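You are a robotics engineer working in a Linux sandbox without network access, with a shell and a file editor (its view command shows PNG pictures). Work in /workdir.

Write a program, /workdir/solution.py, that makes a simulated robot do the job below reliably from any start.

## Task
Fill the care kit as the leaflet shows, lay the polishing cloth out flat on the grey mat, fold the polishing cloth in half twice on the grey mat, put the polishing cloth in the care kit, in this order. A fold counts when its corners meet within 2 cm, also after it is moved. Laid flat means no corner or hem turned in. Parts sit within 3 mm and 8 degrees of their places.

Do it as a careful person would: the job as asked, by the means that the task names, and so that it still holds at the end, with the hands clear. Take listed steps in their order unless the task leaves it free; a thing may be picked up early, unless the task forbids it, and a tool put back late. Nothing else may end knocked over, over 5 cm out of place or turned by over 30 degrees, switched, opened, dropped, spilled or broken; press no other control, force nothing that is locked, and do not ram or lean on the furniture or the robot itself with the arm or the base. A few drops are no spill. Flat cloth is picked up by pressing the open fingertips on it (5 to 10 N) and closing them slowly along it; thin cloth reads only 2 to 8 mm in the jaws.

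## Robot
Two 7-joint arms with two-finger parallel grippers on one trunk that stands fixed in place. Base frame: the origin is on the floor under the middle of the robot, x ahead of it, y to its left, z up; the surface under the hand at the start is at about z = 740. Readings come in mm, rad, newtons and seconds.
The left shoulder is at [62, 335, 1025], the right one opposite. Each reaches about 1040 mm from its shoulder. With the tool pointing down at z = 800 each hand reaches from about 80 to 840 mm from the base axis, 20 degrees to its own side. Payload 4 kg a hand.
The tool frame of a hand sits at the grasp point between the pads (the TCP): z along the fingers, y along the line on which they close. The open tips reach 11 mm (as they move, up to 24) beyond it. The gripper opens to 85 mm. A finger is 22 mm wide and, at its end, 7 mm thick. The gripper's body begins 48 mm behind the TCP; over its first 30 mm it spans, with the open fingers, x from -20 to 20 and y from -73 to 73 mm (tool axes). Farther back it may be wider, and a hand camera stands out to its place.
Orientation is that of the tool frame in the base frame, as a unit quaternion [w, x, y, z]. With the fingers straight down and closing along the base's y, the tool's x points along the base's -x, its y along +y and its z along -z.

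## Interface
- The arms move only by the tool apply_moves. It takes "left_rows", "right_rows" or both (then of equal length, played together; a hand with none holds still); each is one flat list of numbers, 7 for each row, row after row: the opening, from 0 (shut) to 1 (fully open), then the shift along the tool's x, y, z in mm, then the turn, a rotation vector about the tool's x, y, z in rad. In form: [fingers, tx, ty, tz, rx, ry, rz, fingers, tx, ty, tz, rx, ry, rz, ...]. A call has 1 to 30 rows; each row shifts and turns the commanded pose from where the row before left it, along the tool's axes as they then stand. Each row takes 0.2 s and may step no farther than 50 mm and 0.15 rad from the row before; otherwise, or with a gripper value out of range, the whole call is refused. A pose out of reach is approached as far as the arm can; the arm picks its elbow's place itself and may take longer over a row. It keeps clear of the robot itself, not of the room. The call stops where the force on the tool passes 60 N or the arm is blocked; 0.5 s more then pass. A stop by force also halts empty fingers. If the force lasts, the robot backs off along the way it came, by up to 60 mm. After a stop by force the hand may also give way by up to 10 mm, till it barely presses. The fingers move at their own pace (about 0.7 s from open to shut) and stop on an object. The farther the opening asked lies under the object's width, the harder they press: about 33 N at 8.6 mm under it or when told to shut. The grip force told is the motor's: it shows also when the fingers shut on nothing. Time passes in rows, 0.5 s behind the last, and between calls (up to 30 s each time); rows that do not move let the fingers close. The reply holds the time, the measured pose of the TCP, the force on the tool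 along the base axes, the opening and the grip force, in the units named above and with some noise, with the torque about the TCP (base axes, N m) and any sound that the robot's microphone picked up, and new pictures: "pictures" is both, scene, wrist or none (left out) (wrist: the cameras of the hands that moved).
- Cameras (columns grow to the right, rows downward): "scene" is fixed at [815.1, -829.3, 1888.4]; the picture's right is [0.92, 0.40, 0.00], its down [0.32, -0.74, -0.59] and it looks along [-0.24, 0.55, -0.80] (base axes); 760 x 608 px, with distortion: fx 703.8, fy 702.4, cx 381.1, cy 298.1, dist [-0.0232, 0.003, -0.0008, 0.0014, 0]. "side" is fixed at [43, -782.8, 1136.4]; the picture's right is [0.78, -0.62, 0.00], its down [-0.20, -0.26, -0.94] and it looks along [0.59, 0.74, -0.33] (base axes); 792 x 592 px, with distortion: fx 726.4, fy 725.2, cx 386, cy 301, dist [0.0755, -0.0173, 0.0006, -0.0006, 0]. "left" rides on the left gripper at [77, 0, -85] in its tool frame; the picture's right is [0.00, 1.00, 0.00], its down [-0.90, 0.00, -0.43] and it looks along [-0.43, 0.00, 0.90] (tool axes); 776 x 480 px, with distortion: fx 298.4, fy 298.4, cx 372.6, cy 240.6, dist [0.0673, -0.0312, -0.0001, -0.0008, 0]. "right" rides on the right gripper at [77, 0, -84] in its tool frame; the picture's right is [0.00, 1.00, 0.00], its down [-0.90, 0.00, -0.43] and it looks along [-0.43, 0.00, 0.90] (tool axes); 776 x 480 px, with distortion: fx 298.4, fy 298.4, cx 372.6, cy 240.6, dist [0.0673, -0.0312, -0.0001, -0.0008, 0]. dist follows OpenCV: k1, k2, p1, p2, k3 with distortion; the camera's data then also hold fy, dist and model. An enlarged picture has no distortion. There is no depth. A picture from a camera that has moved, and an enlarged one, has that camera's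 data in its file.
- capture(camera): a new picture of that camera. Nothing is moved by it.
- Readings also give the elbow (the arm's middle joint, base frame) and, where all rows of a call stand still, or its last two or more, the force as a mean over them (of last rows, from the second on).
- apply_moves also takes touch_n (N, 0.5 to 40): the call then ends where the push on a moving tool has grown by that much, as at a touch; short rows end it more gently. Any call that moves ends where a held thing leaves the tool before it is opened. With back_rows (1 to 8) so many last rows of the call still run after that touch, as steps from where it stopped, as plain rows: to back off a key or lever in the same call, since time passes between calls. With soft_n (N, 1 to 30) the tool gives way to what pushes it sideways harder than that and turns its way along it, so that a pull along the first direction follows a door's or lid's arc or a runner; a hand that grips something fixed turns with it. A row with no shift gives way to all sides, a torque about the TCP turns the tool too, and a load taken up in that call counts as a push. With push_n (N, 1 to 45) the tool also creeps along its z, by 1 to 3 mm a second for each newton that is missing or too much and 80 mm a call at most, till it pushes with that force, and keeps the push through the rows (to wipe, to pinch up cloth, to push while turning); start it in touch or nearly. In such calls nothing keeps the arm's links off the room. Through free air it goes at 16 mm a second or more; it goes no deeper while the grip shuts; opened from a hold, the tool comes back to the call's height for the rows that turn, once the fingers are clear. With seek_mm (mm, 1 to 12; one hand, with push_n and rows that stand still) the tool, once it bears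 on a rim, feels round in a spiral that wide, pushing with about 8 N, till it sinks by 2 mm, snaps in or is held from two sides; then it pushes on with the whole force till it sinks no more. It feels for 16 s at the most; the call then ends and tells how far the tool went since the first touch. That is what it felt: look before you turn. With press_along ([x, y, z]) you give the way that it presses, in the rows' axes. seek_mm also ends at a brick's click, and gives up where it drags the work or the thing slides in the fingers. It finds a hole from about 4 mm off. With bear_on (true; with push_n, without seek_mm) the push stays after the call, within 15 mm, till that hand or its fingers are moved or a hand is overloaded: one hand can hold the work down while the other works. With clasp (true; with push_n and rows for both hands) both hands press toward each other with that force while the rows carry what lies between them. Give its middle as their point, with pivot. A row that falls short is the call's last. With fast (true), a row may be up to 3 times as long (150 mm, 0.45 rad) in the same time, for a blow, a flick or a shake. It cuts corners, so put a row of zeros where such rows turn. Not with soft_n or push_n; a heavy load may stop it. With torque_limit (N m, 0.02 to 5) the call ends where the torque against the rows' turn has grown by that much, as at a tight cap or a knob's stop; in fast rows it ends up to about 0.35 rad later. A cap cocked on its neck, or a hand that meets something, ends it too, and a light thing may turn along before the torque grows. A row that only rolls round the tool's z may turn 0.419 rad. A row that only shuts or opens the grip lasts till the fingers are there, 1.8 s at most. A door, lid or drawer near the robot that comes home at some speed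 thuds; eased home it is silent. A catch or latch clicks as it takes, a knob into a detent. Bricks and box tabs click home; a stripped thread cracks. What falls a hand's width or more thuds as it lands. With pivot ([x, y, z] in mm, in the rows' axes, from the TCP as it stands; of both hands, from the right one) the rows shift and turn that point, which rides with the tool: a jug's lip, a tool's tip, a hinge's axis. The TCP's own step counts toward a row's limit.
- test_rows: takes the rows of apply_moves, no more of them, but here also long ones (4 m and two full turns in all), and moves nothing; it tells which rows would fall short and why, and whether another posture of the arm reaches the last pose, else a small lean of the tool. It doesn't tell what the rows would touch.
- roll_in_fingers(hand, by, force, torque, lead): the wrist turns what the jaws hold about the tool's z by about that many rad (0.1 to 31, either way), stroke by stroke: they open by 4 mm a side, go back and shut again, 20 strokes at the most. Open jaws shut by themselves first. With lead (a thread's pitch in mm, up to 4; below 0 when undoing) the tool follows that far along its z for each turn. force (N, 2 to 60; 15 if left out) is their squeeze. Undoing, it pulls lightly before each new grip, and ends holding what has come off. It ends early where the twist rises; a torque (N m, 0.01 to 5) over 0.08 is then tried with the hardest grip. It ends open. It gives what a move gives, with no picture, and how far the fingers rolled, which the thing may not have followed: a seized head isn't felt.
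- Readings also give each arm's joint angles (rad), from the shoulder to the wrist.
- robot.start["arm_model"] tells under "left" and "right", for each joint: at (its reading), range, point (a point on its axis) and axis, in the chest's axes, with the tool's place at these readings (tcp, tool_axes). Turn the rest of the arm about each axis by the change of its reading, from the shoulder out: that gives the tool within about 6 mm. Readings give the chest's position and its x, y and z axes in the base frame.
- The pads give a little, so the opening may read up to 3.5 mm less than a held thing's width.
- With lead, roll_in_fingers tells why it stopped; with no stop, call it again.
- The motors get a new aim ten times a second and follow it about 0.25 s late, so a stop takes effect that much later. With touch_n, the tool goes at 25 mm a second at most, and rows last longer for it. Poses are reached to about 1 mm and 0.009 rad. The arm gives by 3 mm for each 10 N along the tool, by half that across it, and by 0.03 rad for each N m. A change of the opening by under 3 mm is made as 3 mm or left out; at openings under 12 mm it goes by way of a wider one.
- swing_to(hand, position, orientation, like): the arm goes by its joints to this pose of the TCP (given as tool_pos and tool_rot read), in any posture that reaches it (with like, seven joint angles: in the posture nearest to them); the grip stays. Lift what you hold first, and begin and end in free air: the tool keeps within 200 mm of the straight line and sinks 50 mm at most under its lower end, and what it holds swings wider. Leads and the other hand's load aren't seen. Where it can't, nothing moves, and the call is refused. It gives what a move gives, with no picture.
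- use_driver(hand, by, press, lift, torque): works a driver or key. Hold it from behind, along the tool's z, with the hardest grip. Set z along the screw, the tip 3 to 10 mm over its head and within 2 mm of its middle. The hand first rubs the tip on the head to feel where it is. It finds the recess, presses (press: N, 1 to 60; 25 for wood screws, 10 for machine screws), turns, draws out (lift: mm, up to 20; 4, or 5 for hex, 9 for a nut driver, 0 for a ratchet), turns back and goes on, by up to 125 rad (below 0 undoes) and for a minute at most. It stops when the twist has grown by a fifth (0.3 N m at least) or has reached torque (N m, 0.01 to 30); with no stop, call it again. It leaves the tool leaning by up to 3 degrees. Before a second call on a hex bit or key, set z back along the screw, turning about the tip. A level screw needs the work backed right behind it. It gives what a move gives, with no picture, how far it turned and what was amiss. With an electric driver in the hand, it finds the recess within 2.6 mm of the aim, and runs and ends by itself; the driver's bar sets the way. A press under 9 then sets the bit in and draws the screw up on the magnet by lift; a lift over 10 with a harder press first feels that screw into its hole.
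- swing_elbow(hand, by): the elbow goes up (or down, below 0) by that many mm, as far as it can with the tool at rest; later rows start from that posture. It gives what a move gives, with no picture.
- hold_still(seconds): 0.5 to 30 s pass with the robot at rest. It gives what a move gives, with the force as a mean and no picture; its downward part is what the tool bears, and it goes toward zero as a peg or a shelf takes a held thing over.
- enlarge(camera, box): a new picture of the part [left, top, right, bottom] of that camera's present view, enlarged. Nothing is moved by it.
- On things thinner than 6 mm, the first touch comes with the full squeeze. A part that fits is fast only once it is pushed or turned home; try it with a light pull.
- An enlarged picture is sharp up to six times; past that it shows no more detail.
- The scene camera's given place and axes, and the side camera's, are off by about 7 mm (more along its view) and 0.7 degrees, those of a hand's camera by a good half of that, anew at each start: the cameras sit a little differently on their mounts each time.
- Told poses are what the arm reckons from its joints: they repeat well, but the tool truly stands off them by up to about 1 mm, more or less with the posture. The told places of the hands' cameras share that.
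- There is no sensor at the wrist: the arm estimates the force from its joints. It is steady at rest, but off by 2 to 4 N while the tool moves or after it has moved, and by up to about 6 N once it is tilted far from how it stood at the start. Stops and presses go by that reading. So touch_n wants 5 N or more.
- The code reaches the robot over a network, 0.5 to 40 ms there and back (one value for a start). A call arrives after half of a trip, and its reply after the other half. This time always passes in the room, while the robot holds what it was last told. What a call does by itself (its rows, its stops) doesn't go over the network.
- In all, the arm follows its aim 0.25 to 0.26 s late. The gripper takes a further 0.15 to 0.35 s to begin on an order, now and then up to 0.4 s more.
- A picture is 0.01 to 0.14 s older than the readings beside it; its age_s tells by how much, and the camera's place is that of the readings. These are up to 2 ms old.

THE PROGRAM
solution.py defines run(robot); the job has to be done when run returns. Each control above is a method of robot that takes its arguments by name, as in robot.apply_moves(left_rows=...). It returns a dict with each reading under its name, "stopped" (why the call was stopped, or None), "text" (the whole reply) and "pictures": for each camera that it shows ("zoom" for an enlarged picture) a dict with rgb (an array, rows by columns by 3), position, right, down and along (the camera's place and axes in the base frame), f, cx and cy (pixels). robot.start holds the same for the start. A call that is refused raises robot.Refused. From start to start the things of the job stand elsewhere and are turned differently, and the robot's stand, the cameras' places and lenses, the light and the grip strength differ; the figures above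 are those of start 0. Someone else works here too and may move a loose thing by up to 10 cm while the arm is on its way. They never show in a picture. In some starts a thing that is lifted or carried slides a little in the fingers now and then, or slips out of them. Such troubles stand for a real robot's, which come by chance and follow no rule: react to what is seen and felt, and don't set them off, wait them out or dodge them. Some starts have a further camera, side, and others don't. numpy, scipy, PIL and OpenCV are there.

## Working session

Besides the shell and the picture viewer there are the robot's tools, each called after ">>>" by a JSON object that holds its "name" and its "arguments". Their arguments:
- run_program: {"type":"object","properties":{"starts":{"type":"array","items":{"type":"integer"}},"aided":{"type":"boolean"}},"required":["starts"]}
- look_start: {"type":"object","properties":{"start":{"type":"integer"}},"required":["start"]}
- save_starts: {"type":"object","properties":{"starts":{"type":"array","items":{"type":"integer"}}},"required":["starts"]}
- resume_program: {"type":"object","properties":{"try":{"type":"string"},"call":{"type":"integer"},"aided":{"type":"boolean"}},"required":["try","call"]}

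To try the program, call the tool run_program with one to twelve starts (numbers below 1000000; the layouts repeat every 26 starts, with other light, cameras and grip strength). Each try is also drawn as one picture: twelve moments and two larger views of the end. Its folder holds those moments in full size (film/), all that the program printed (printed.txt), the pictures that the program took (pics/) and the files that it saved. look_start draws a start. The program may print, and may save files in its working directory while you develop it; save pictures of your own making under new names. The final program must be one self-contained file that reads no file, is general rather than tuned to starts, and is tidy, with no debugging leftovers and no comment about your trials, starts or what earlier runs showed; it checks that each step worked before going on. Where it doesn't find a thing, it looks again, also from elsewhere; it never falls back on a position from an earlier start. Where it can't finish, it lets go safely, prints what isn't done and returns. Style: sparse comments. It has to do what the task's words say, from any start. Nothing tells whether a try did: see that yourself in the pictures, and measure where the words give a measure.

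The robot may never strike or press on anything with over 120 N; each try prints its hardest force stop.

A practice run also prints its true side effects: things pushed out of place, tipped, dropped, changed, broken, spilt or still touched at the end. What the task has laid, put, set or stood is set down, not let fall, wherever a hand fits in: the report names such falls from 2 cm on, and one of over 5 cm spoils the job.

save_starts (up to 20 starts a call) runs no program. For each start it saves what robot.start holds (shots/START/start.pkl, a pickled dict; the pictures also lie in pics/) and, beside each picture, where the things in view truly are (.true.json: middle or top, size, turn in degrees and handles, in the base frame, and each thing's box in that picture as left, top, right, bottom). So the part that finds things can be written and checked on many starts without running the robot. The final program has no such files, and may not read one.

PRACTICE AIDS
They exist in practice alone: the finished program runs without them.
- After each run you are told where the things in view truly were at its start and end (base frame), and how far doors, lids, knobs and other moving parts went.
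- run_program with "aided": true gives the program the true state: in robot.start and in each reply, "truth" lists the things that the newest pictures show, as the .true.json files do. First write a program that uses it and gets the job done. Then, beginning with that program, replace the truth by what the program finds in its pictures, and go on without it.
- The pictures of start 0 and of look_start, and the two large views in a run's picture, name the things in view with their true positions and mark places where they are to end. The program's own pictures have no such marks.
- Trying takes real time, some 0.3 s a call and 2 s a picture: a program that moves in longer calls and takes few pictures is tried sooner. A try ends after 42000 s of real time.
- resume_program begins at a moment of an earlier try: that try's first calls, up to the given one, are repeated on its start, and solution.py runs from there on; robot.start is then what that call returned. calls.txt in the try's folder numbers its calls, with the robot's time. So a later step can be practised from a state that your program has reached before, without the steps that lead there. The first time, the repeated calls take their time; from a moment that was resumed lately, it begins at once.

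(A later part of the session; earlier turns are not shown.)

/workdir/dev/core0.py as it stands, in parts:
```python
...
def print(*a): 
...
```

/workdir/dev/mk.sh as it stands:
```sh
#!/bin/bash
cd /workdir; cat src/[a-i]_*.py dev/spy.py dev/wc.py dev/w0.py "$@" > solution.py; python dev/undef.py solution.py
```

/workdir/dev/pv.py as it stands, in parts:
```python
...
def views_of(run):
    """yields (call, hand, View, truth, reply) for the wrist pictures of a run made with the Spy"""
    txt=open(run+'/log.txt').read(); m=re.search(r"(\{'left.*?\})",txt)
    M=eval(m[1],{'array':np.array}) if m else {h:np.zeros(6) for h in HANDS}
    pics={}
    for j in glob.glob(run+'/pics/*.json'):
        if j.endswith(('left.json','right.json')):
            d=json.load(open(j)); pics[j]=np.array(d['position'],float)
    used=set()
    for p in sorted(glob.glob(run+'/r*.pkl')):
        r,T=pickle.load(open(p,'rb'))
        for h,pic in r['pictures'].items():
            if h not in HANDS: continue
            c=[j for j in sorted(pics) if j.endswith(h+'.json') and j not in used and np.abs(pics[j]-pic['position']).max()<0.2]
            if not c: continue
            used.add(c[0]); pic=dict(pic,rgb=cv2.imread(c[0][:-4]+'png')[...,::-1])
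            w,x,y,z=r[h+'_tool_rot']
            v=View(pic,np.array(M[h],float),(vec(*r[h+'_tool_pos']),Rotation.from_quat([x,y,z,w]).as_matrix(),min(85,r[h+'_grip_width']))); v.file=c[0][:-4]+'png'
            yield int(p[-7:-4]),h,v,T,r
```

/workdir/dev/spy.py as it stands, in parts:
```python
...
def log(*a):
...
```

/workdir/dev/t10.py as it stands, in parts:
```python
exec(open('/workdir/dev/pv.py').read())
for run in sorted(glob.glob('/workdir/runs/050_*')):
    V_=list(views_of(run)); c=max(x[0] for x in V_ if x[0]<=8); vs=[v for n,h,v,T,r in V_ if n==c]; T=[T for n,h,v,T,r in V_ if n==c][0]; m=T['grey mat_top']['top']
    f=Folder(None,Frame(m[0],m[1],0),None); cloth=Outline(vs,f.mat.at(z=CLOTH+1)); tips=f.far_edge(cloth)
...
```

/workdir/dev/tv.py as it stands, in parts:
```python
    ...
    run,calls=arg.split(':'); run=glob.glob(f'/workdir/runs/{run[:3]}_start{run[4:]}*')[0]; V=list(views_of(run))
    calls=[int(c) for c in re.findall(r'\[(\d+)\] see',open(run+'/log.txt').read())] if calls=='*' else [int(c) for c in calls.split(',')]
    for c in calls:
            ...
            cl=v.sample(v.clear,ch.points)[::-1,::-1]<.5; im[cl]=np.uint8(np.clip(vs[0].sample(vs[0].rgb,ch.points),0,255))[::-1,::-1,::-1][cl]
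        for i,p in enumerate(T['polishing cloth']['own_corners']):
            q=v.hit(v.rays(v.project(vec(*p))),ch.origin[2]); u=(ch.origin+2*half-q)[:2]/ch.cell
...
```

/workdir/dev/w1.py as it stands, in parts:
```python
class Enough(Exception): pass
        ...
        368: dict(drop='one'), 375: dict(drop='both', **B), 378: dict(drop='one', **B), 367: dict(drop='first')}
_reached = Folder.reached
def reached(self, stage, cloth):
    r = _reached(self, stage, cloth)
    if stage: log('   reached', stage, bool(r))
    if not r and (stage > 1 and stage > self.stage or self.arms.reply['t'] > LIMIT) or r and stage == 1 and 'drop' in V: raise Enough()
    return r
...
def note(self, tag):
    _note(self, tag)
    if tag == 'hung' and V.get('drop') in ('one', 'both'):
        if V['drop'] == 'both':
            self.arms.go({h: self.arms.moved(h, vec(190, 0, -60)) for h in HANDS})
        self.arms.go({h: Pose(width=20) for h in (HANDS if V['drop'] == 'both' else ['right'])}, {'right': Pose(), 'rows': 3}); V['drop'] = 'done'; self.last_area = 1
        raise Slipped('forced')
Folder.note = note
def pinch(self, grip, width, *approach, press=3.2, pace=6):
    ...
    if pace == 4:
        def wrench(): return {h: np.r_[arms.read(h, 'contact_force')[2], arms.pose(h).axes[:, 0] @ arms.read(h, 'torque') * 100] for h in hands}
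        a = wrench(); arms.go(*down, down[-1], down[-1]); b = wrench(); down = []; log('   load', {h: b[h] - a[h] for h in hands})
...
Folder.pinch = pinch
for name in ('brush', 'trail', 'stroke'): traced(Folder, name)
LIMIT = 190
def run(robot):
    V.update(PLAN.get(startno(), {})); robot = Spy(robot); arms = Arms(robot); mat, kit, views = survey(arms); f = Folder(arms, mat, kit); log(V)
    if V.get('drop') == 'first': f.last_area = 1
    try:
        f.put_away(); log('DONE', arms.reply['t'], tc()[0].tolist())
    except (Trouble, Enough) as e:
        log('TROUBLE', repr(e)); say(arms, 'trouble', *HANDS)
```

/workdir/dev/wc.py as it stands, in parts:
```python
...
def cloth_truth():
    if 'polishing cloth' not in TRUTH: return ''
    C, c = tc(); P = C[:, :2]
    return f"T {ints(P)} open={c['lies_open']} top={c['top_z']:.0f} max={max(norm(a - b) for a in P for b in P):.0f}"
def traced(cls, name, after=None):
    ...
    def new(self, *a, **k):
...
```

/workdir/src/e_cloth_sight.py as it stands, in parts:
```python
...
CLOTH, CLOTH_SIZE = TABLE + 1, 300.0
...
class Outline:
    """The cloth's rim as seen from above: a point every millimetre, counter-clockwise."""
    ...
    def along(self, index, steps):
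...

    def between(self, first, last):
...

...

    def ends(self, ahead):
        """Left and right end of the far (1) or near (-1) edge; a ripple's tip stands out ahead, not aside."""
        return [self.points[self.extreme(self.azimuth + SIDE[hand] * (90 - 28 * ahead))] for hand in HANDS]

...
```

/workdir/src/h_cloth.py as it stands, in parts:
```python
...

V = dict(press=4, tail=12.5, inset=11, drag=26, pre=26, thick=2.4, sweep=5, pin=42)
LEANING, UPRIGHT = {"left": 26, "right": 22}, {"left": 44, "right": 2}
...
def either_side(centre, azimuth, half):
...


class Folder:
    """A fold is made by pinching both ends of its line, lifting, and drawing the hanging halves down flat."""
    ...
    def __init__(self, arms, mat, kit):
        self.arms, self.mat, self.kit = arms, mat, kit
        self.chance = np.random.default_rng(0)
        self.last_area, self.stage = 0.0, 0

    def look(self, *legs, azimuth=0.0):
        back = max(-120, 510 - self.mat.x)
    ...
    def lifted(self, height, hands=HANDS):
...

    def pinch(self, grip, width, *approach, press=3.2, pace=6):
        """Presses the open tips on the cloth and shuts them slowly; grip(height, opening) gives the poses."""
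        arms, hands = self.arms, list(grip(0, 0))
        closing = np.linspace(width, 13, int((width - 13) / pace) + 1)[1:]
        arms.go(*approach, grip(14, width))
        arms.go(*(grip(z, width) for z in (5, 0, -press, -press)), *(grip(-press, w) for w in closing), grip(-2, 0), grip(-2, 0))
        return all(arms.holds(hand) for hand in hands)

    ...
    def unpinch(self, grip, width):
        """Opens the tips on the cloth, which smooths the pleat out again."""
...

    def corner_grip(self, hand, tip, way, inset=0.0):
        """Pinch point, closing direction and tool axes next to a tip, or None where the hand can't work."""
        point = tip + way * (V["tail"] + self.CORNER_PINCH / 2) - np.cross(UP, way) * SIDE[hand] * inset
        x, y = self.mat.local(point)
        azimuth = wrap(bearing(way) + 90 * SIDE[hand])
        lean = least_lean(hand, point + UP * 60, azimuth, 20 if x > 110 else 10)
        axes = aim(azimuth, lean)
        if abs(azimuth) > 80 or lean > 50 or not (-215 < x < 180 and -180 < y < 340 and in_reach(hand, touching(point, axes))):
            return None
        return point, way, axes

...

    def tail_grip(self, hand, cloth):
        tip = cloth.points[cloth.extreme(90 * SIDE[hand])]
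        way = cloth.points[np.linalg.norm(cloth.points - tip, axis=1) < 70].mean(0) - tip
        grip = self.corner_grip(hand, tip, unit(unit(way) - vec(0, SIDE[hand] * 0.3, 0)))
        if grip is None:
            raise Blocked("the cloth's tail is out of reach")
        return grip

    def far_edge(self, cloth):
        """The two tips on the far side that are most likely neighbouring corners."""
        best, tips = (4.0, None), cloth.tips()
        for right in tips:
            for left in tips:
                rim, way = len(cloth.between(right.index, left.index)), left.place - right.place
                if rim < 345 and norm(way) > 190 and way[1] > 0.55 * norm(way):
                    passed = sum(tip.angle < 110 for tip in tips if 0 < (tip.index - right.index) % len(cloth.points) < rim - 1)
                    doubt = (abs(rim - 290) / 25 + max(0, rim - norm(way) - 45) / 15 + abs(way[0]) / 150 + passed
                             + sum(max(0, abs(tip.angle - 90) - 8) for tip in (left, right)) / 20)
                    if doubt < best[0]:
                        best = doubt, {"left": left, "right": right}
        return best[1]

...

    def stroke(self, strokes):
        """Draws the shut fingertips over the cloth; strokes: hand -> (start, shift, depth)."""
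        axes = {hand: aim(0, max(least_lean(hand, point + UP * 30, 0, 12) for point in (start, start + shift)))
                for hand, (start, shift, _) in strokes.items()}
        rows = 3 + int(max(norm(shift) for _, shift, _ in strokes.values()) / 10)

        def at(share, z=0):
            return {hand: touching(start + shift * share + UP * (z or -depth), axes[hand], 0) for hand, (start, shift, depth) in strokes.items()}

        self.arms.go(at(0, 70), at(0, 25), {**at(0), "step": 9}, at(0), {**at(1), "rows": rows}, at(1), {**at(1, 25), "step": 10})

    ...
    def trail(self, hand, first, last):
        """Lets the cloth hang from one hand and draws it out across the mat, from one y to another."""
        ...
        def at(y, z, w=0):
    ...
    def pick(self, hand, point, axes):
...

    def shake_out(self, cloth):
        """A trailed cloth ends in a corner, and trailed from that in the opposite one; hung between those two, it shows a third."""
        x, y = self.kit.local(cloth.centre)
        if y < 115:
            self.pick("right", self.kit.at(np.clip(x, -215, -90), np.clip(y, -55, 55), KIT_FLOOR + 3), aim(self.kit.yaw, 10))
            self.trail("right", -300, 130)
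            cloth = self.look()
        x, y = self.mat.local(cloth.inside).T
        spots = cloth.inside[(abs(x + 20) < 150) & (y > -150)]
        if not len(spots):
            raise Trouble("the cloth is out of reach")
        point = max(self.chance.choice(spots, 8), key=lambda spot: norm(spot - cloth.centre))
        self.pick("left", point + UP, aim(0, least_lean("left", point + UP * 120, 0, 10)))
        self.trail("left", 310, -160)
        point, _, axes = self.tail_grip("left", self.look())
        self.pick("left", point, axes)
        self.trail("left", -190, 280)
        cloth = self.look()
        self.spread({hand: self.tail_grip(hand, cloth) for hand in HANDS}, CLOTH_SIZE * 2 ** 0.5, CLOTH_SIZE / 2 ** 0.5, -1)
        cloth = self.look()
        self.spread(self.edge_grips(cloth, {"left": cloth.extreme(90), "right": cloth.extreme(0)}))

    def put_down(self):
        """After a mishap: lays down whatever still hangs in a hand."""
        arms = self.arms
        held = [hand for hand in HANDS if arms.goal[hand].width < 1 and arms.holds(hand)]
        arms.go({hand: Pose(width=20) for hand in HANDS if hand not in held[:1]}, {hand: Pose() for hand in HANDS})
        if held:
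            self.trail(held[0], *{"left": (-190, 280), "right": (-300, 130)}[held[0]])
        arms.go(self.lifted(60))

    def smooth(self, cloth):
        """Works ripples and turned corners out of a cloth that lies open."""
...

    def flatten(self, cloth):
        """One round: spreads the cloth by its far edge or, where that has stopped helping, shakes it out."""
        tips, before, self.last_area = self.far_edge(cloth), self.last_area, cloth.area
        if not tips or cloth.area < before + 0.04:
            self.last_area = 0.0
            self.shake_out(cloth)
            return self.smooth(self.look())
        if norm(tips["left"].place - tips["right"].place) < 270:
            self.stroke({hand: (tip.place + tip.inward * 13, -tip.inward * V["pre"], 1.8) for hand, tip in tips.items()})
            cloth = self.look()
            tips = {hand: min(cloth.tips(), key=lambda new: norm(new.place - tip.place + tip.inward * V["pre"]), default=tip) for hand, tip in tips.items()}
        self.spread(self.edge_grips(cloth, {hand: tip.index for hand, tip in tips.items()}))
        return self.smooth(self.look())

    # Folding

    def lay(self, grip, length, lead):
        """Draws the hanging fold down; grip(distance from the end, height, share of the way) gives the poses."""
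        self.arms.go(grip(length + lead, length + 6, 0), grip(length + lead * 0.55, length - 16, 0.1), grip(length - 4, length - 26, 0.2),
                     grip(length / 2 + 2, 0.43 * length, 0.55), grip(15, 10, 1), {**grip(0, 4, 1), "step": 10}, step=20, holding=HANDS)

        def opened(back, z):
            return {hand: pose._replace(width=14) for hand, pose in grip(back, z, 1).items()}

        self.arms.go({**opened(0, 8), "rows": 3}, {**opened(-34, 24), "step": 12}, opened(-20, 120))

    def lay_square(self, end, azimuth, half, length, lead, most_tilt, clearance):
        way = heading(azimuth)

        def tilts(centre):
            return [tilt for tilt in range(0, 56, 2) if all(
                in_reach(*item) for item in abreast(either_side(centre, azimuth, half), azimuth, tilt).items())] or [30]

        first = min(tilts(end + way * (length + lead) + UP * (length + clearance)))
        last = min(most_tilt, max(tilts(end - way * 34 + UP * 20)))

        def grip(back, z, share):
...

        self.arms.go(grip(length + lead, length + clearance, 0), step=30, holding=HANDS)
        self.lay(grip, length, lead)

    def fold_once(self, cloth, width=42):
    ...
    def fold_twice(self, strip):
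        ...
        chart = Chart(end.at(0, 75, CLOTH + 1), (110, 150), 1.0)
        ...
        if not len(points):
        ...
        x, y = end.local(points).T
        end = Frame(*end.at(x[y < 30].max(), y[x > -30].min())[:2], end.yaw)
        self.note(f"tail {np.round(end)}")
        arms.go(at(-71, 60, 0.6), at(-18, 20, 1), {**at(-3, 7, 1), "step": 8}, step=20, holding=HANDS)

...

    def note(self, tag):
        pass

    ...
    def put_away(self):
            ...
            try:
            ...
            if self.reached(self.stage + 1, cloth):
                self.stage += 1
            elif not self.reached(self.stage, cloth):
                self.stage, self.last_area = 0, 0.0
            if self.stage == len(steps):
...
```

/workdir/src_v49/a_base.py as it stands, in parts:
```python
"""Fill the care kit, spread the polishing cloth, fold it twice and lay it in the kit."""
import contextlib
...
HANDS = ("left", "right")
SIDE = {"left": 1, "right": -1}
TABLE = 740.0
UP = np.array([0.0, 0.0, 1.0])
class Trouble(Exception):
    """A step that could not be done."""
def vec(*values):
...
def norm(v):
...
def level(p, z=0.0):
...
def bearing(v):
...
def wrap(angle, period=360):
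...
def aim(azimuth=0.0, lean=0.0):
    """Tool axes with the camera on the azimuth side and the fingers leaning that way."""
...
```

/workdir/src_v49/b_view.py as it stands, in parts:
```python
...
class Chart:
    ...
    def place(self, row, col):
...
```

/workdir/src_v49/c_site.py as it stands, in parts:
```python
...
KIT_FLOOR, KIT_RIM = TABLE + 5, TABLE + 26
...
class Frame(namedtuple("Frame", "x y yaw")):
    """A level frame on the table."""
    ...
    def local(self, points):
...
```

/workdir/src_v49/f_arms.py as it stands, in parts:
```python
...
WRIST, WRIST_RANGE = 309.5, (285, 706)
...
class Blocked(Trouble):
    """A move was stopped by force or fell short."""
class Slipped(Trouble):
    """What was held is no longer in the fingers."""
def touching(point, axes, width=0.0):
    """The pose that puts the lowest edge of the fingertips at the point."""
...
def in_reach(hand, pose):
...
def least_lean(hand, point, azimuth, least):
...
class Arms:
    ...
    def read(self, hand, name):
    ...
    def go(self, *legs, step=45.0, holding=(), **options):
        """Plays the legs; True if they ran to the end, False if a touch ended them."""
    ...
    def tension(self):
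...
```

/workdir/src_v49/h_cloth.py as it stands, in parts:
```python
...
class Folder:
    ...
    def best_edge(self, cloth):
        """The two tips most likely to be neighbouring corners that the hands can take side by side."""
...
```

View /workdir/view/z.png

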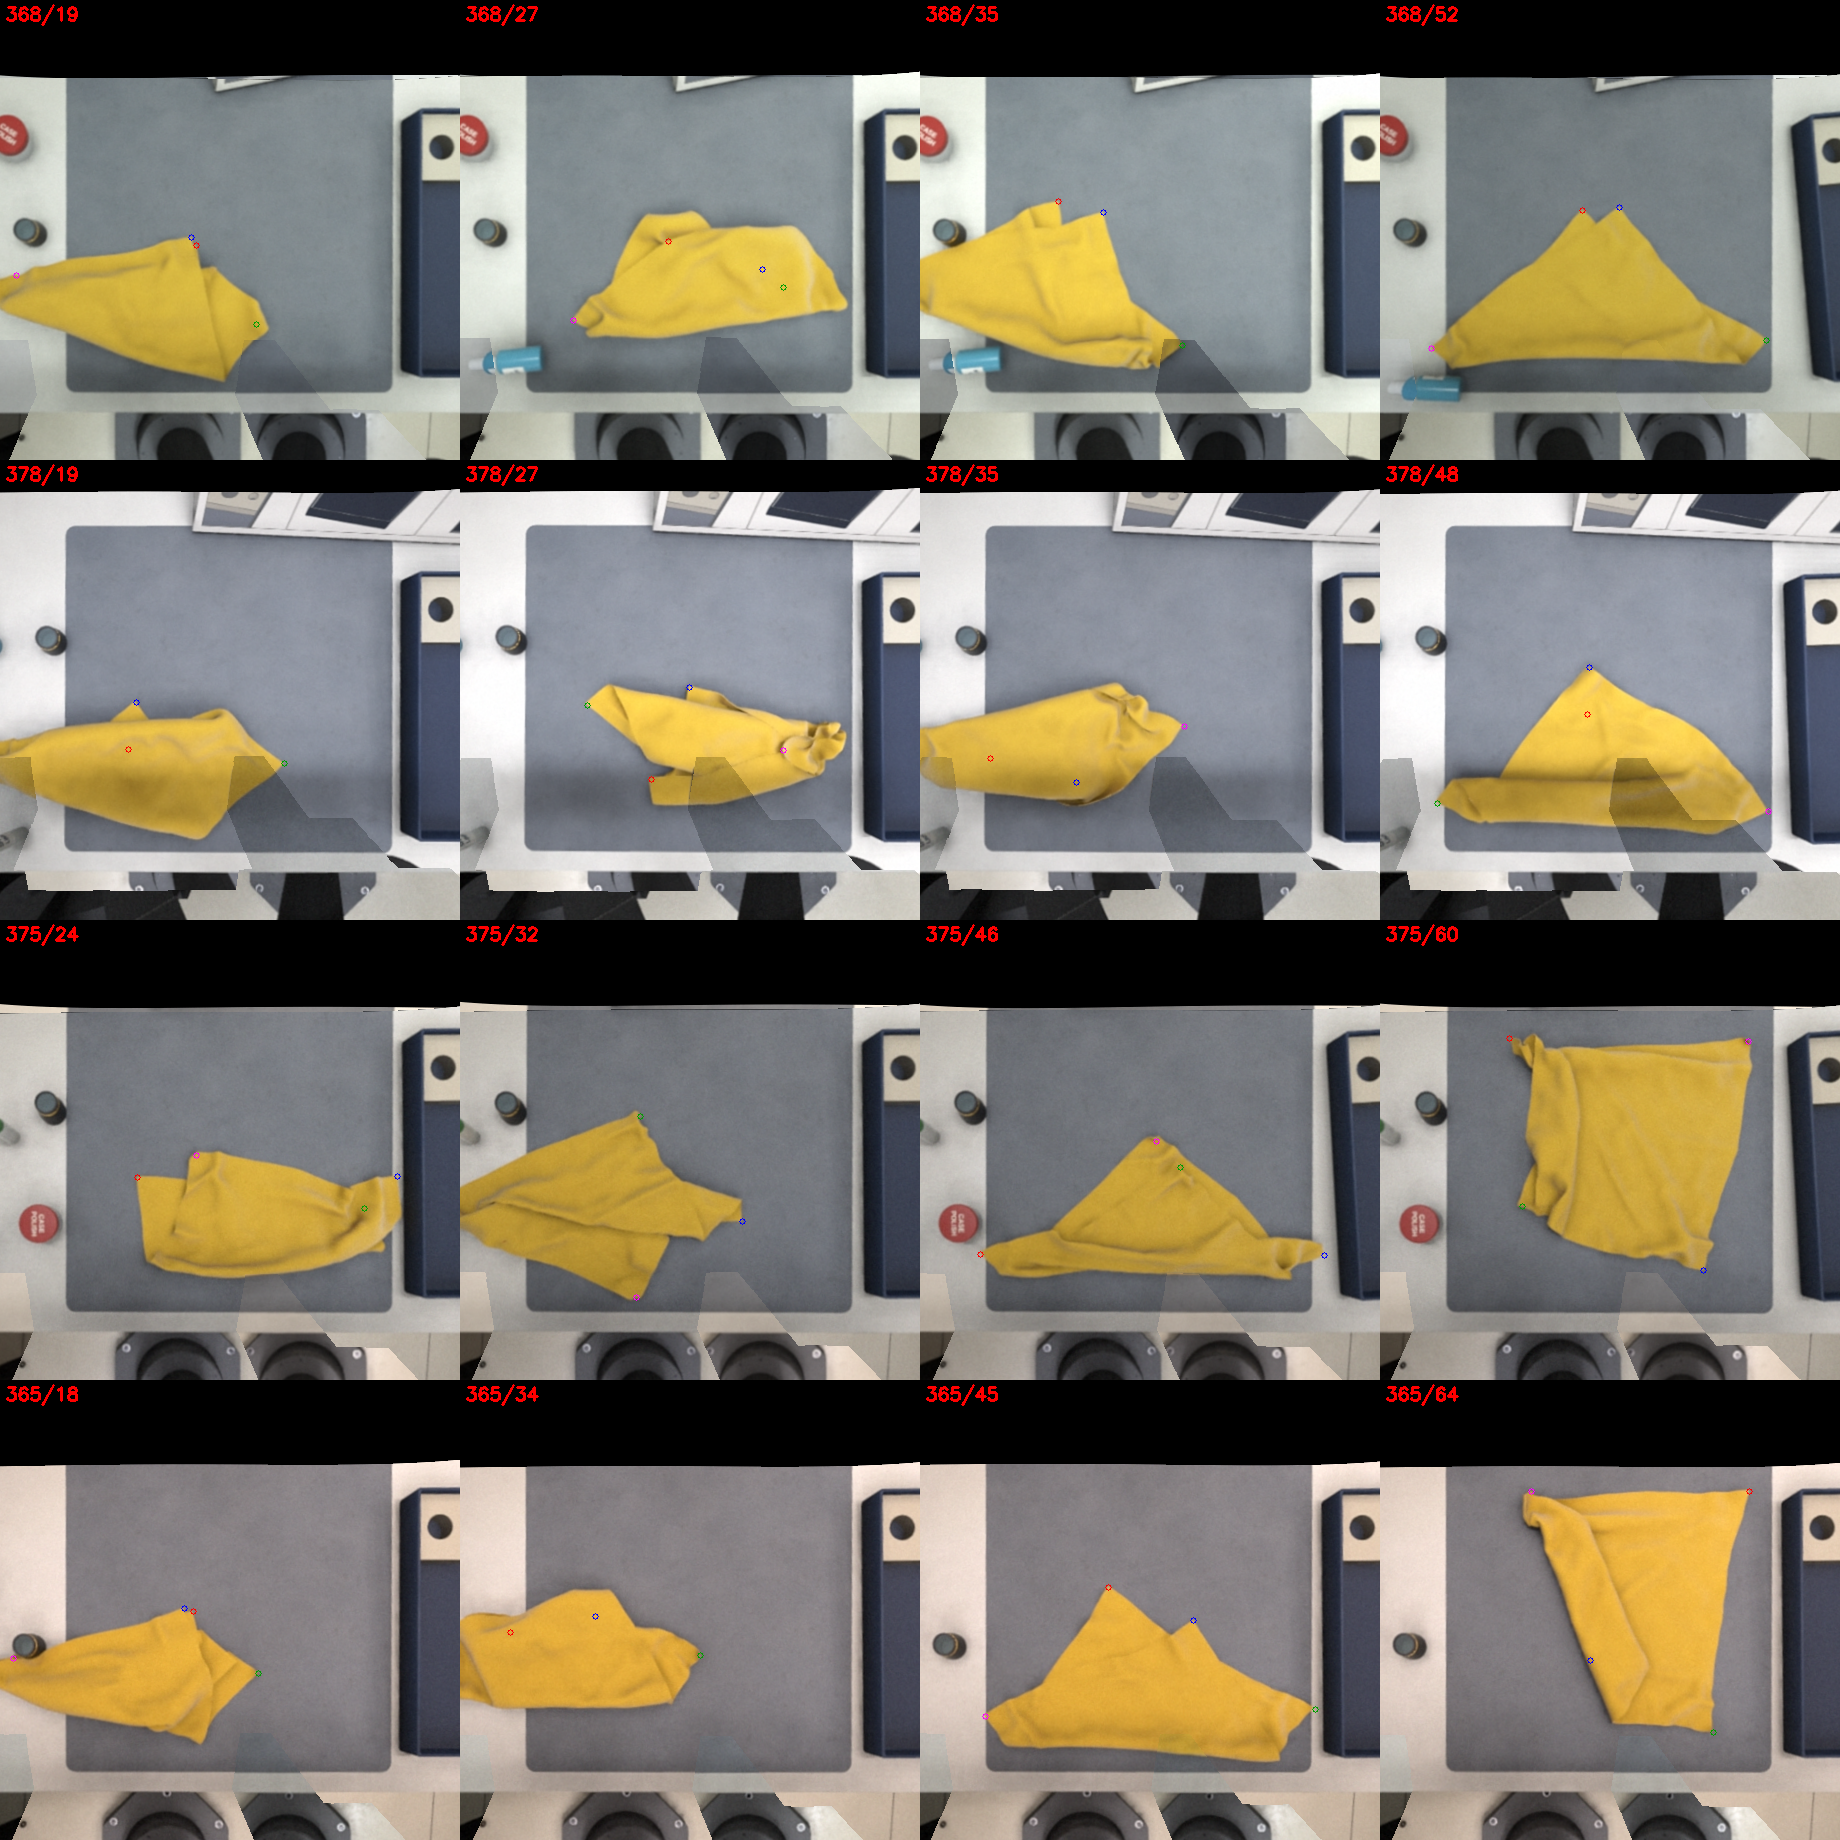

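```bash
cd /workdir; cp -r src src_v51; python - <<'EOF'
import re
p='src/h_cloth.py'; s=open(p).read()
def rep(a,b):
    global s
    assert s.count(a)==1,(s.count(a),a); s=s.replace(a,b)
def block(start,end,new):
    global s
    i=s.index(start); j=s.index(end,i); s=s[:i]+new+s[j:]
rep("V = dict(press=4, tail=12.5, inset=11, drag=26, pre=26, thick=2.4, sweep=5, pin=42)","V = dict(press=4, tail=18, inset=11, drag=70, pre=26, thick=2.4, pin=42, dx=-8, dy=10, drift=0, iron=-0.5, release=36)")
rep("self.last_area, self.stage = 0.0, 0\n\n    def look","self.stage, self.slants = 0, []\n\n    def look")
block("    def corner_grip(","    def tail_grip(",'''    def corner_grip(self, hand, tip, way, inset=0.0, splay=0.0):
        """Pinch point, closing direction and tool axes next to a tip, or None where the hand can't work."""
        point = tip + way * (V["tail"] + self.CORNER_PINCH / 2) - np.cross(UP, way) * SIDE[hand] * inset
        x, y = self.mat.local(point)
        azimuth = wrap(bearing(way) + (90 - splay) * SIDE[hand])
        lean = least_lean(hand, point + UP * 60, azimuth, 20 if x > 110 else 10)
        axes = aim(azimuth, lean)
        if abs(azimuth) > 80 or lean > 50 or not (-215 < x < 180 and -165 < y < 340 and in_reach(hand, touching(point, axes))):
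            return None
        return point, way, axes

    def edge_grips(self, cloth, tips):
        """Grips at both ends of the rim between two tips, turned so that the wrists stay apart."""
        for splay in range(0, 35, 5):
            grips = {hand: self.corner_grip(hand, tip.place, cloth.along(tip.index, -50 * SIDE[hand]), V["inset"], splay) for hand, tip in tips.items()}
            if all(grips.values()) and norm(np.subtract(*(point - axes[:, 2] * WRIST for point, _, axes in grips.values()))) > 145:
                return grips
        return None

''')
block("    def far_edge(","    def stroke(",'''    def best_edge(self, cloth, facing):
        """The two tips in reach that are most likely neighbouring corners, if possible facing that way."""
        best, tips = (4.5, None), cloth.tips()
        for right in tips:
            for left in tips:
                rim, way = len(cloth.between(right.index, left.index)), left.place - right.place
                passed = sum(tip.angle < 110 for tip in tips if 0 < (tip.index - right.index) % len(cloth.points) < rim - 1)
                doubt = (abs(rim - 290) / 25 + max(0, rim - norm(way) - 45) / 15 + abs(wrap(bearing(way) - 90 - facing)) / 40 + passed
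                         + sum(max(0, abs(tip.angle - 90) - 8) for tip in (left, right)) / 20)
                if doubt < best[0] and rim < 345 and norm(way) > 190 and self.edge_grips(cloth, {"left": left, "right": right}):
                    best = doubt, {"left": left, "right": right}
        return best[1]

    def spread(self, grips, end, drag, span=CLOTH_SIZE, length=290, ahead=1):
        """Lifts the cloth by two corners, pulls them apart and draws it down, ahead or backward, to the end."""
        arms, width = self.arms, self.CORNER_PINCH
        if not grips:
            raise Blocked("a corner is out of reach")
        half, taut = norm(grips["left"][0] - grips["right"][0]) / 2, span / 2 - V["tail"] - width
        drift = np.clip((half - taut + 3) / width, 0, 0.5)

        def grip(z, w):
            return {hand: touching(point + way * drift * (width - w) + UP * z, axes, w) for hand, (point, way, axes) in grips.items()}

        def apart(back, z, half, w=0):
            centre = end.at(-back * ahead, 0, TABLE + z)
            points, least = either_side(centre, end.yaw, half), int(np.interp(self.mat.local(centre)[0], (-130, 100), (10, 20)))
            lean = max(least_lean(hand, level(point, TABLE + max(z, 30)) + vec(10, 0, 0), end.yaw, least) for hand, point in points.items())
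            return {hand: touching(point, aim(end.yaw, lean), w) for hand, point in points.items()}

        if not self.pinch(grip, width, grip(100, width)):
            raise Slipped("a corner was missed")
        half, back, top = min(half, taut - 6), length + drag + 30, length + 30
        arms.go(self.lifted(40), apart(back - 130, top - 90, half - 4), apart(back, top, half), {**apart(back, top, half), "rows": 3}, holding=HANDS)
        self.note("hung")
        slack = arms.tension()
        while half < taut + 20 and arms.tension() - slack < 3:
            half += 2.5
            arms.go(apart(back, top, half), {**apart(back, top, half), "rows": 2}, holding=HANDS)
        self.note(f"half {half - taut} {arms.tension() - slack:.1f}")
        half -= 1.5
        arms.go(apart(length - 70 + drag, length - 70, half), apart(60 + drag / 3, 60, half), apart(-6, 20, half),
                {**apart(2, 5, half - 7), "step": 6}, step=35, holding=HANDS)
        self.unpinch(lambda z, w: apart(2 - w / 10, z, half - 7 + w / 2, w), width + 16)

''')
block("    def shake_out(","    def put_down(",'''    def shake_out(self, cloth):
        """A trailed cloth ends in a corner, and trailed from that in the opposite one; hung between those two, it shows a third."""
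        x, y = self.kit.local(cloth.centre)
        if y < 115:
            self.pick("right", self.kit.at(np.clip(x, -215, -90), np.clip(y, -55, 55), KIT_FLOOR + 3), aim(self.kit.yaw, 10))
            self.trail("right", -300, 130)
            cloth = self.look()
        if np.ptp(cloth.points[:, 1]) < 345 or self.slants:
            x, y = self.mat.local(cloth.inside).T
            spots = cloth.inside[(abs(x + 20) < 150) & (y > -140)]
            if not len(spots):
                raise Trouble("the cloth is out of reach")
            point = max(self.chance.choice(spots, 8), key=lambda spot: norm(spot - cloth.centre))
            self.pick("left", point + UP, aim(0, least_lean("left", point + UP * 120, 0, 10)))
            self.trail("left", 330, -120)
            point, _, axes = self.tail_grip("left", self.look())
            self.pick("left", point, axes)
            self.trail("left", -170, 280)
            cloth = self.look()
        self.slants = [None]
        diagonal = CLOTH_SIZE * 2 ** 0.5
        self.spread({hand: self.tail_grip(hand, cloth) for hand in HANDS}, Frame(*self.mat.at(-130, 55)[:2], self.mat.yaw), 10, diagonal, diagonal / 2, -1)

''')
rep('{"left": (-190, 280), "right": (-300, 130)}','{"left": (-170, 280), "right": (-300, 130)}')
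block("    def flatten(","    # Folding",'''    def flatten(self, cloth):
        """One round. The cloth is spread by an edge: square to the mat or, to bring the next edge within reach, aslant."""
        last = self.slants[-1] if self.slants else None
        tips = self.best_edge(cloth, -(last or 0))
        if not tips or len(self.slants) > 6:
            self.shake_out(cloth)
            return self.look()
        if norm(tips["left"].place - tips["right"].place) < 270:
            self.stroke({hand: (tip.place + tip.inward * 13, -tip.inward * V["pre"], 1.8) for hand, tip in tips.items()})
            cloth = self.look()
            tips = {hand: min(cloth.tips(), key=lambda new: norm(new.place - tip.place + tip.inward * V["pre"])) for hand, tip in tips.items()}
        breadth = {hand: cloth.breadth(tip) for hand, tip in tips.items()}
        doubled = min(HANDS, key=breadth.get)
        slant = 40 * SIDE[doubled] if last == 0 or breadth[doubled] < V.get("cone", 66) and not last else 0
        self.note(f"slant {slant} {breadth}")
        self.slants.append(slant)
        end = self.mat.at(43, 40 + 87 * SIDE[doubled]) if slant else self.mat.at(118, 0)
        self.spread(self.edge_grips(cloth, tips), Frame(*end[:2], self.mat.yaw + slant), 26 if slant else V["drag"])
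        return self.smooth(self.look())

''')
rep("end = Frame(*end.at(x[y < 30].max(), y[x > -30].min())[:2], end.yaw)",'end = Frame(*end.at(x[y < 30].max() - 3 + V["dx"], y[x > -30].min() + V["dy"])[:2], end.yaw)')
block("        arms.go(at(-71, 60, 0.6)","    def note(",'''        arms.go(at(-68, 60, 0.6), at(-15, 20, 1), {**at(0, 7, 1), "step": 8}, step=20, holding=HANDS)

        # The near fingers then pin the fold while the far ones slide on, which irons out the end that was pushed up.
        def opened(x, z, width):
            return at(x, z, 1, width, width / 2)

        arms.go(*(opened(-w / 8, 7, w) for w in (0, 14, 28, 42, 56, 56, 56, 56)), {**opened(-7, 62, 56), "step": 20}, opened(-7, 62, 56))
        arms.go({**opened(-22, 62, 0), "rows": 3}, {**opened(-22, 62, 0), "rows": 3}, opened(-22, 20, 0), {**opened(-22, V["iron"], 0), "step": 8})
        arms.go(*(opened(-22, V["iron"], w) for w in (*range(0, 86, 5), 85, 85)))
        self.note("ironed")
        return self.look({**opened(-22, 25, 85), "step": 10}, opened(-22, 90, 85), azimuth=end.yaw)

''')
rep("self.stage, self.last_area = 0, 0.0","self.stage = 0")
rep("                self.stage += 1\n","                self.stage, self.slants = self.stage + 1, []\n")
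rep("    def lay(self, grip, length, lead):","    def lay(self, grip, length, lead, release=14):")
rep("pose._replace(width=14) for","pose._replace(width=release) for")
rep("        self.lay(grip, length, lead)\n",'        self.lay(grip, length, lead, V["release"])\n')
open(p,'w').write(s)
p='src/e_cloth_sight.py'; s=open(p).read()
rep("    def ends(self, ahead):",'''    def breadth(self, tip):
        """The angle that the rim makes well behind a tip; a corner that lies doubled is narrow."""
        ways = [self.points[(tip.index + 90 * s) % len(self.points)] - self.points[(tip.index + 15 * s) % len(self.points)] for s in (-1, 1)]
        return (bearing(ways[0]) - bearing(ways[1])) % 360

    def ends(self, ahead):''')
open(p,'w').write(s)
EOF
cat > dev/t11.py <<'EOF'
exec(open('/workdir/dev/pv.py').read())
for run in sorted(glob.glob('/workdir/runs/050_*')):
    V_=list(views_of(run)); calls=[int(c) for c in re.findall(r'\[(\d+)\] see',open(run+'/log.txt').read())]
    for c in calls:
        c=max(x[0] for x in V_ if x[0]<=c); vs=[v for n,h,v,T,r in V_ if n==c]; T=[T for n,h,v,T,r in V_ if n==c][0]; m=T['grey mat_top']['top']
        if len(vs)<2 or T['polishing cloth']['lies_open']>0.9: 
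            if 'drop' not in open(run+'/log.txt').read() and '365' not in run: break
            continue
        f=Folder(None,Frame(m[0],m[1],0),None); cloth=Outline(vs,f.mat.at(z=CLOTH+1)); tips=f.best_edge(cloth,0); C=np.array(T['polishing cloth']['own_corners'])[:,:2]
        if not tips: print(run[-3:],c,'none', int(np.ptp(cloth.points[:,1]))); continue
        g=f.edge_grips(cloth,tips); d=[np.linalg.norm(C-t.place[:2],axis=1) for t in tips.values()]
        print(run[-3:],c,m[:2],'corners',[(int(x.argmin()),int(x.min())) for x in d],'breadth',[int(cloth.breadth(t)) for t in tips.values()],[ (int(bearing(a[:,0])),int(math.degrees(math.acos(-a[2,2])))) for p,w,a in g.values()], int(np.ptp(cloth.points[:,1])))
EOF
cat dev/pv.py; python dev/t11.py
```

```text
import sys,pickle,glob,json,cv2,os,numpy as np
sys.path.insert(0,'/workdir/dev'); from mont import mont
for f in sorted(glob.glob('/workdir/src/[a-h]_*.py')): exec(open(f).read())
def views_of(run):
    """yields (call, hand, View, truth, reply) for the wrist pictures of a run made with the Spy"""
    txt=open(run+'/log.txt').read(); m=re.search(r"(\{'left.*?\})",txt)
    M=eval(m[1],{'array':np.array}) if m else {h:np.zeros(6) for h in HANDS}
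    pics={}
    for j in glob.glob(run+'/pics/*.json'):
        if j.endswith(('left.json','right.json')):
            d=json.load(open(j)); pics[j]=np.array(d['position'],float)
    used=set()
    for p in sorted(glob.glob(run+'/r*.pkl')):
        r,T=pickle.load(open(p,'rb'))
        for h,pic in r['pictures'].items():
            if h not in HANDS: continue
            c=[j for j in sorted(pics) if j.endswith(h+'.json') and j not in used and np.abs(pics[j]-pic['position']).max()<0.2]
            if not c: continue
            used.add(c[0]); pic=dict(pic,rgb=cv2.imread(c[0][:-4]+'png')[...,::-1])
            w,x,y,z=r[h+'_tool_rot']
            v=View(pic,np.array(M[h],float),(vec(*r[h+'_tool_pos']),Rotation.from_quat([x,y,z,w]).as_matrix(),min(85,r[h+'_grip_width']))); v.file=c[0][:-4]+'png'
            yield int(p[-7:-4]),h,v,T,r
364 6 [615.0, -60.0] corners [(3, 0), (2, 3)] breadth [61, 99] [(12, 20), (16, 9)] 253
364 8 [615.0, -60.0] corners [(3, 0), (2, 3)] breadth [62, 87] [(18, 20), (-4, 20)] 278
365 6 [715.0, -10.0] corners [(3, 2), (2, 2)] breadth [60, 99] [(-2, 30), (3, 14)] 223
365 8 [715.0, -10.0] corners [(3, 1), (2, 3)] breadth [61, 85] [(2, 27), (-21, 15)] 268
365 18 [715.0, -10.0] corners [(3, 35), (0, 3)] breadth [45, 122] [(10, 9), (10, 12)] 327
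365 26 [715.0, -10.0] corners [(3, 2), (1, 46)] breadth [89, 92] [(25, 10), (-16, 10)] 313
365 34 none 342
365 45 [715.0, -10.0] corners [(0, 1), (1, 1)] breadth [83, 72] [(-35, 9), (-25, 9)] 394
365 64 [715.0, -10.0] corners [(3, 8), (0, 2)] breadth [64, 72] [(-6, 23), (2, 22)] 273
365 66 [715.0, -10.0] corners [(3, 23), (0, 5)] breadth [43, 75] [(23, 26), (6, 28)] 281
365 78 [715.0, -10.0] corners [(3, 1), (0, 1)] breadth [48, 61] [(-24, 20), (9, 21)] 293
366 6 [665.0, -10.0] corners [(3, 3), (2, 3)] breadth [63, 98] [(52, 10), (16, 17)] 311
366 8 [665.0, -10.0] corners [(3, 2), (2, 4)] breadth [62, 86] [(44, 10), (5, 19)] 324
367 6 [715.0, -10.0] corners [(3, 3), (2, 2)] breadth [64, 98] [(16, 21), (14, 17)] 243
367 14 [715.0, -10.0] corners [(3, 96), (1, 40)] breadth [121, 72] [(-14, 10), (-76, 9)] 325
367 22 none 339
367 33 [715.0, -10.0] corners [(2, 2), (1, 4)] breadth [95, 34] [(-44, 9), (-1, 9)] 359
367 50 [715.0, -10.0] corners [(3, 36), (2, 1)] breadth [59, 70] [(-11, 23), (-1, 21)] 273
367 52 [715.0, -10.0] corners [(3, 40), (2, 2)] breadth [55, 69] [(-5, 28), (2, 23)] 283
367 65 [715.0, -10.0] corners [(3, 40), (2, 2)] breadth [75, 72] [(17, 28), (4, 22)] 283
368 6 [615.0, 40.0] corners [(3, 2), (2, 2)] breadth [64, 95] [(4, 20), (2, 10)] 228
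368 8 [615.0, 40.0] corners [(3, 2), (2, 1)] breadth [63, 87] [(10, 19), (-21, 10)] 271
368 19 [615.0, 40.0] corners [(3, 33), (2, 1)] breadth [46, 121] [(15, 9), (12, 10)] 335
368 27 none 323
368 35 [615.0, 40.0] corners [(3, 0), (0, 1)] breadth [52, 140] [(30, 9), (21, 14)] 366
368 52 [615.0, 40.0] corners [(0, 1), (1, 1)] breadth [117, 40] [(2, 9), (-32, 9)] 404
368 64 [615.0, 40.0] corners [(3, 2), (2, 2)] breadth [44, 88] [(2, 20), (-3, 20)] 291
371 6 [565.0, -60.0] corners [(3, 0), (2, 3)] breadth [63, 97] [(15, 9), (1, 9)] 235
371 8 [565.0, -60.0] corners [(3, 0), (2, 3)] breadth [62, 86] [(23, 10), (-20, 9)] 276
372 6 [665.0, 40.0] corners [(3, 1), (2, 1)] breadth [61, 97] [(28, 10), (4, 9)] 255
372 8 [665.0, 40.0] corners [(3, 1), (2, 1)] breadth [62, 86] [(29, 10), (-12, 12)] 277
375 6 [665.0, 40.0] corners [(3, 3), (2, 1)] breadth [61, 101] [(45, 20), (24, 25)] 317
375 8 [665.0, 40.0] corners [(3, 2), (2, 0)] breadth [61, 85] [(44, 9), (0, 29)] 329
375 16 [665.0, 40.0] corners [(3, 23), (2, 2)] breadth [123, 75] [(-2, 10), (15, 9)] 273
375 24 none 322
375 32 [665.0, 40.0] corners [(0, 3), (1, 6)] breadth [54, 98] [(34, 10), (21, 18)] 385
375 46 none 414
375 60 [665.0, 40.0] corners [(0, 25), (3, 6)] breadth [72, 78] [(-17, 20), (4, 20)] 290
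375 62 [665.0, 40.0] corners [(0, 28), (3, 5)] breadth [77, 77] [(-17, 20), (3, 19)] 301
375 72 none 284
378 6 [565.0, 90.0] corners [(3, 2), (2, 2)] breadth [57, 95] [(23, 20), (16, 20)] 275
378 8 [565.0, 90.0] corners [(3, 2), (2, 2)] breadth [57, 83] [(30, 20), (0, 19)] 290
378 19 [565.0, 90.0] corners [(3, 0), (2, 1)] breadth [32, 160] [(6, 10), (30, 9)] 398
378 27 [565.0, 90.0] corners [(1, 2), (3, 78)] breadth [41, 63] [(23, 10), (-5, 9)] 299
378 35 none 364
378 48 [565.0, 90.0] corners [(2, 3), (3, 2)] breadth [101, 65] [(-31, 9), (-56, 9)] 398
379 6 [565.0, -10.0] corners [(3, 2), (2, 3)] breadth [61, 94] [(24, 9), (7, 9)] 256
379 8 [565.0, -10.0] corners [(3, 2), (2, 2)] breadth [61, 86] [(31, 9), (-14, 9)] 277
383 6 [665.0, 90.0] corners [(3, 2), (2, 3)] breadth [64, 97] [(54, 19), (-10, 41)] 261
383 8 [665.0, 90.0] corners [(3, 1), (2, 2)] breadth [63, 86] [(19, 20), (-13, 44)] 277
386 6 [665.0, -10.0] corners [(3, 3), (2, 1)] breadth [63, 95] [(18, 9), (1, 10)] 233
386 8 [665.0, -10.0] corners [(3, 2), (2, 2)] breadth [63, 86] [(22, 10), (-22, 9)] 275
```

```bash
cd /workdir; python - <<'EOF'
p='src/h_cloth.py'; s=open(p).read()
def rep(a,b):
    global s
    assert s.count(a)==1,(s.count(a),a); s=s.replace(a,b)
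rep('''        last = self.slants[-1] if self.slants else None
        tips = self.best_edge(cloth, -(last or 0))
        if not tips or len(self.slants) > 6:
''','''        slants = self.slants
        tips = self.best_edge(cloth, -sum(slants[-1:]))
        if not tips or len(slants) > 6:
''')
rep('''        slant = 40 * SIDE[doubled] if last == 0 or breadth[doubled] < V.get("cone", 66) and not last else 0
''','''        slant = 40 * SIDE[doubled] * (slants[-1:] == [0] and (breadth[doubled] < 80 or slants[-2:] == [0, 0]))
''')
rep('''        self.slants.append(slant)
        end =''','''        end =''')
rep('''26 if slant else V["drag"])
''','''26 if slant else V["drag"])
        slants.append(slant)
''')
rep("< 345 or self.slants:","< 345 or len(self.slants) > 1:")
rep("        self.slants = [None]\n","        self.slants = [0, 0]\n")
rep("        if held:\n","        if held:\n            self.slants = [0]\n")
open(p,'w').write(s)
p='dev/w1.py'; s=open(p).read()
i=s.index("A, B ="); j=s.index("_reached =")
s=s[:i]+'''PLAN = {394: dict(drop='right'), 405: dict(drop='left'), 417: dict(drop='right'), 395: dict(drop='both'), 423: dict(drop='both')}
'''+s[j:]
rep(" or r and stage == 1 and 'drop' in V: raise"," or stage and self.arms.reply['t'] > LIMIT + 30: raise")
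rep("in ('one', 'both')","in ('left', 'right', 'both')")
rep("else ['right'])}","else [V['drop']])}")
rep("; self.last_area = 1\n","\n")
rep("    if V.get('drop') == 'first': f.last_area = 1\n","")
rep("LIMIT = 190","LIMIT = 230")
rep("""    def wrench()""","""    def wrench()""")
i=s.index("def pinch("); j=s.index("for name in ('brush'")
s=s[:i]+s[j:]
open(p,'w').write(s)
EOF
cat dev/w1.py; dev/mk.sh dev/w1.py; cat dev/t8.py
```

```text
class Enough(Exception): pass
PLAN = {394: dict(drop='right'), 405: dict(drop='left'), 417: dict(drop='right'), 395: dict(drop='both'), 423: dict(drop='both')}
_reached = Folder.reached
def reached(self, stage, cloth):
    r = _reached(self, stage, cloth)
    if stage: log('   reached', stage, bool(r))
    if not r and (stage > 1 and stage > self.stage or self.arms.reply['t'] > LIMIT) or stage and self.arms.reply['t'] > LIMIT + 30: raise Enough()
    return r
Folder.reached = reached
_put_down = Folder.put_down
def put_down(self):
    import sys; log('   MISHAP', repr(sys.exc_info()[1])[:150]); _put_down(self)
Folder.put_down = put_down
_note = Folder.note
def note(self, tag):
    _note(self, tag)
    if tag == 'hung' and V.get('drop') in ('left', 'right', 'both'):
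        if V['drop'] == 'both':
            self.arms.go({h: self.arms.moved(h, vec(190, 0, -60)) for h in HANDS})
        self.arms.go({h: Pose(width=20) for h in (HANDS if V['drop'] == 'both' else [V['drop']])}, {'right': Pose(), 'rows': 3}); V['drop'] = 'done'
        raise Slipped('forced')
Folder.note = note
for name in ('brush', 'trail', 'stroke'): traced(Folder, name)
LIMIT = 230
def run(robot):
    V.update(PLAN.get(startno(), {})); robot = Spy(robot); arms = Arms(robot); mat, kit, views = survey(arms); f = Folder(arms, mat, kit); log(V)
    try:
        f.put_away(); log('DONE', arms.reply['t'], tc()[0].tolist())
    except (Trouble, Enough) as e:
        log('TROUBLE', repr(e)); say(arms, 'trouble', *HANDS)
# dry run with made-up outlines: catches plain bugs and reach trouble
import sys,os; sys.path.insert(0,'/workdir/dev')
from fake import Fake
from truth import start
import inspect
os.makedirs('/tmp/start0',exist_ok=True); os.chdir('/tmp/start0'); open('log.txt','w')
exec(''.join(open('/workdir/src/'+f).read() for f in sorted(os.listdir('/workdir/src')) if f[0]<'i'))
SHAPE=[None]
def cloth_mask(views,chart):
    fr,hx,hy=SHAPE[0]; x,y=np.moveaxis(fr.local(chart.points),-1,0); return np.uint8((abs(x)<hx)&(abs(y)<hy))
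class F(Fake):
    def apply_moves(s,**k):
        for h in HANDS:
            rows=k.get(h+'_rows')
            if not rows: continue
            p=np.array(s.r[h+'_tool_pos']); q=s.r[h+'_tool_rot']; A=Rotation.from_quat([*q[1:],q[0]]); L=[]
            for w in np.reshape(rows,(-1,7)):
                p=p+A.apply(w[1:4]); A=A*Rotation.from_rotvec(w[4:]); L.append(stretch(h,Pose(p,A.as_matrix())))
            if max(L)>712 or min(L)<280: print('   reach',h,int(min(L)),int(max(L)),[f.function for f in inspect.stack()[2:5]])
        k.pop('pictures',None); return Fake.apply_moves(s,**k)
Arms.look=lambda self,*legs,free=True,**o:(self.go(*legs,**o),{h:None for h in HANDS})[1]
Arms.ease=lambda self:None
track_kit=lambda v,k,e:k
def rec(f,mx,my):
    look=f.look; shapes=[(Frame(mx-70,my,0),60,130),(Frame(mx-70,my+60,0),40,190),(Frame(mx-70,my+110,0),40,200),(Frame(mx-130,my,45),150,150)]
    def fake(*a,**k):
        if shapes: SHAPE[0]=shapes.pop(0)
        return look(*a,**k)
    SHAPE[0]=(Frame(*f.kit.at(-160)[:2],0),74,74); c=look(); f.look=fake
    try: f.shake_out(c)
    except Trouble as e: print('   rec',repr(e),len(shapes))
    f.look=look
Arms.holds=lambda s,h:True
for mx in (565,615,665,715):
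  for my in (-60,-10,40,90):
    print(mx,my); rb=F(start(0)); arms=Arms(rb); mat=Frame(mx,my,0); kit=Frame(mx+92,my-322,0); f=Folder(arms,mat,kit)
    for h in HANDS: arms.swing(h,Pose(vec(520,SIDE[h]*230,1000),aim(0,28)))
    SHAPE[0]=(Frame(mx,my,0),135,140); cloth=f.look(); f.flatten(cloth); f.look(); f.tug(cloth,1); f.look(); f.tug(cloth,-1); [f.brush(cloth,k) for k in range(4)]; rec(f,mx,my)
    SHAPE[0]=(Frame(mx,my,0),148,148); cloth=f.look()
    az=np.interp(mx,(565,615),(11,20)); e=vec(mx-np.interp(mx,(565,615),(30,43))-8,np.clip(70,my-5,my+120),0)+heading(az-90)*70
    SHAPE[0]=(Frame(*e[:2],az),150,74); strip=f.fold_once(cloth); ok=f.reached(2,strip)
    SHAPE[0]=(Frame(min(680,mx+60)-75,-10,0),74,74); sq=f.fold_twice(strip); ok2=f.reached(3,sq)
    SHAPE[0]=(Frame(*kit.at(-160)[:2],0),74,74); r=f.stow(sq); print('  t',rb.r['t'],ok,ok2,f.reached(4,r))
```

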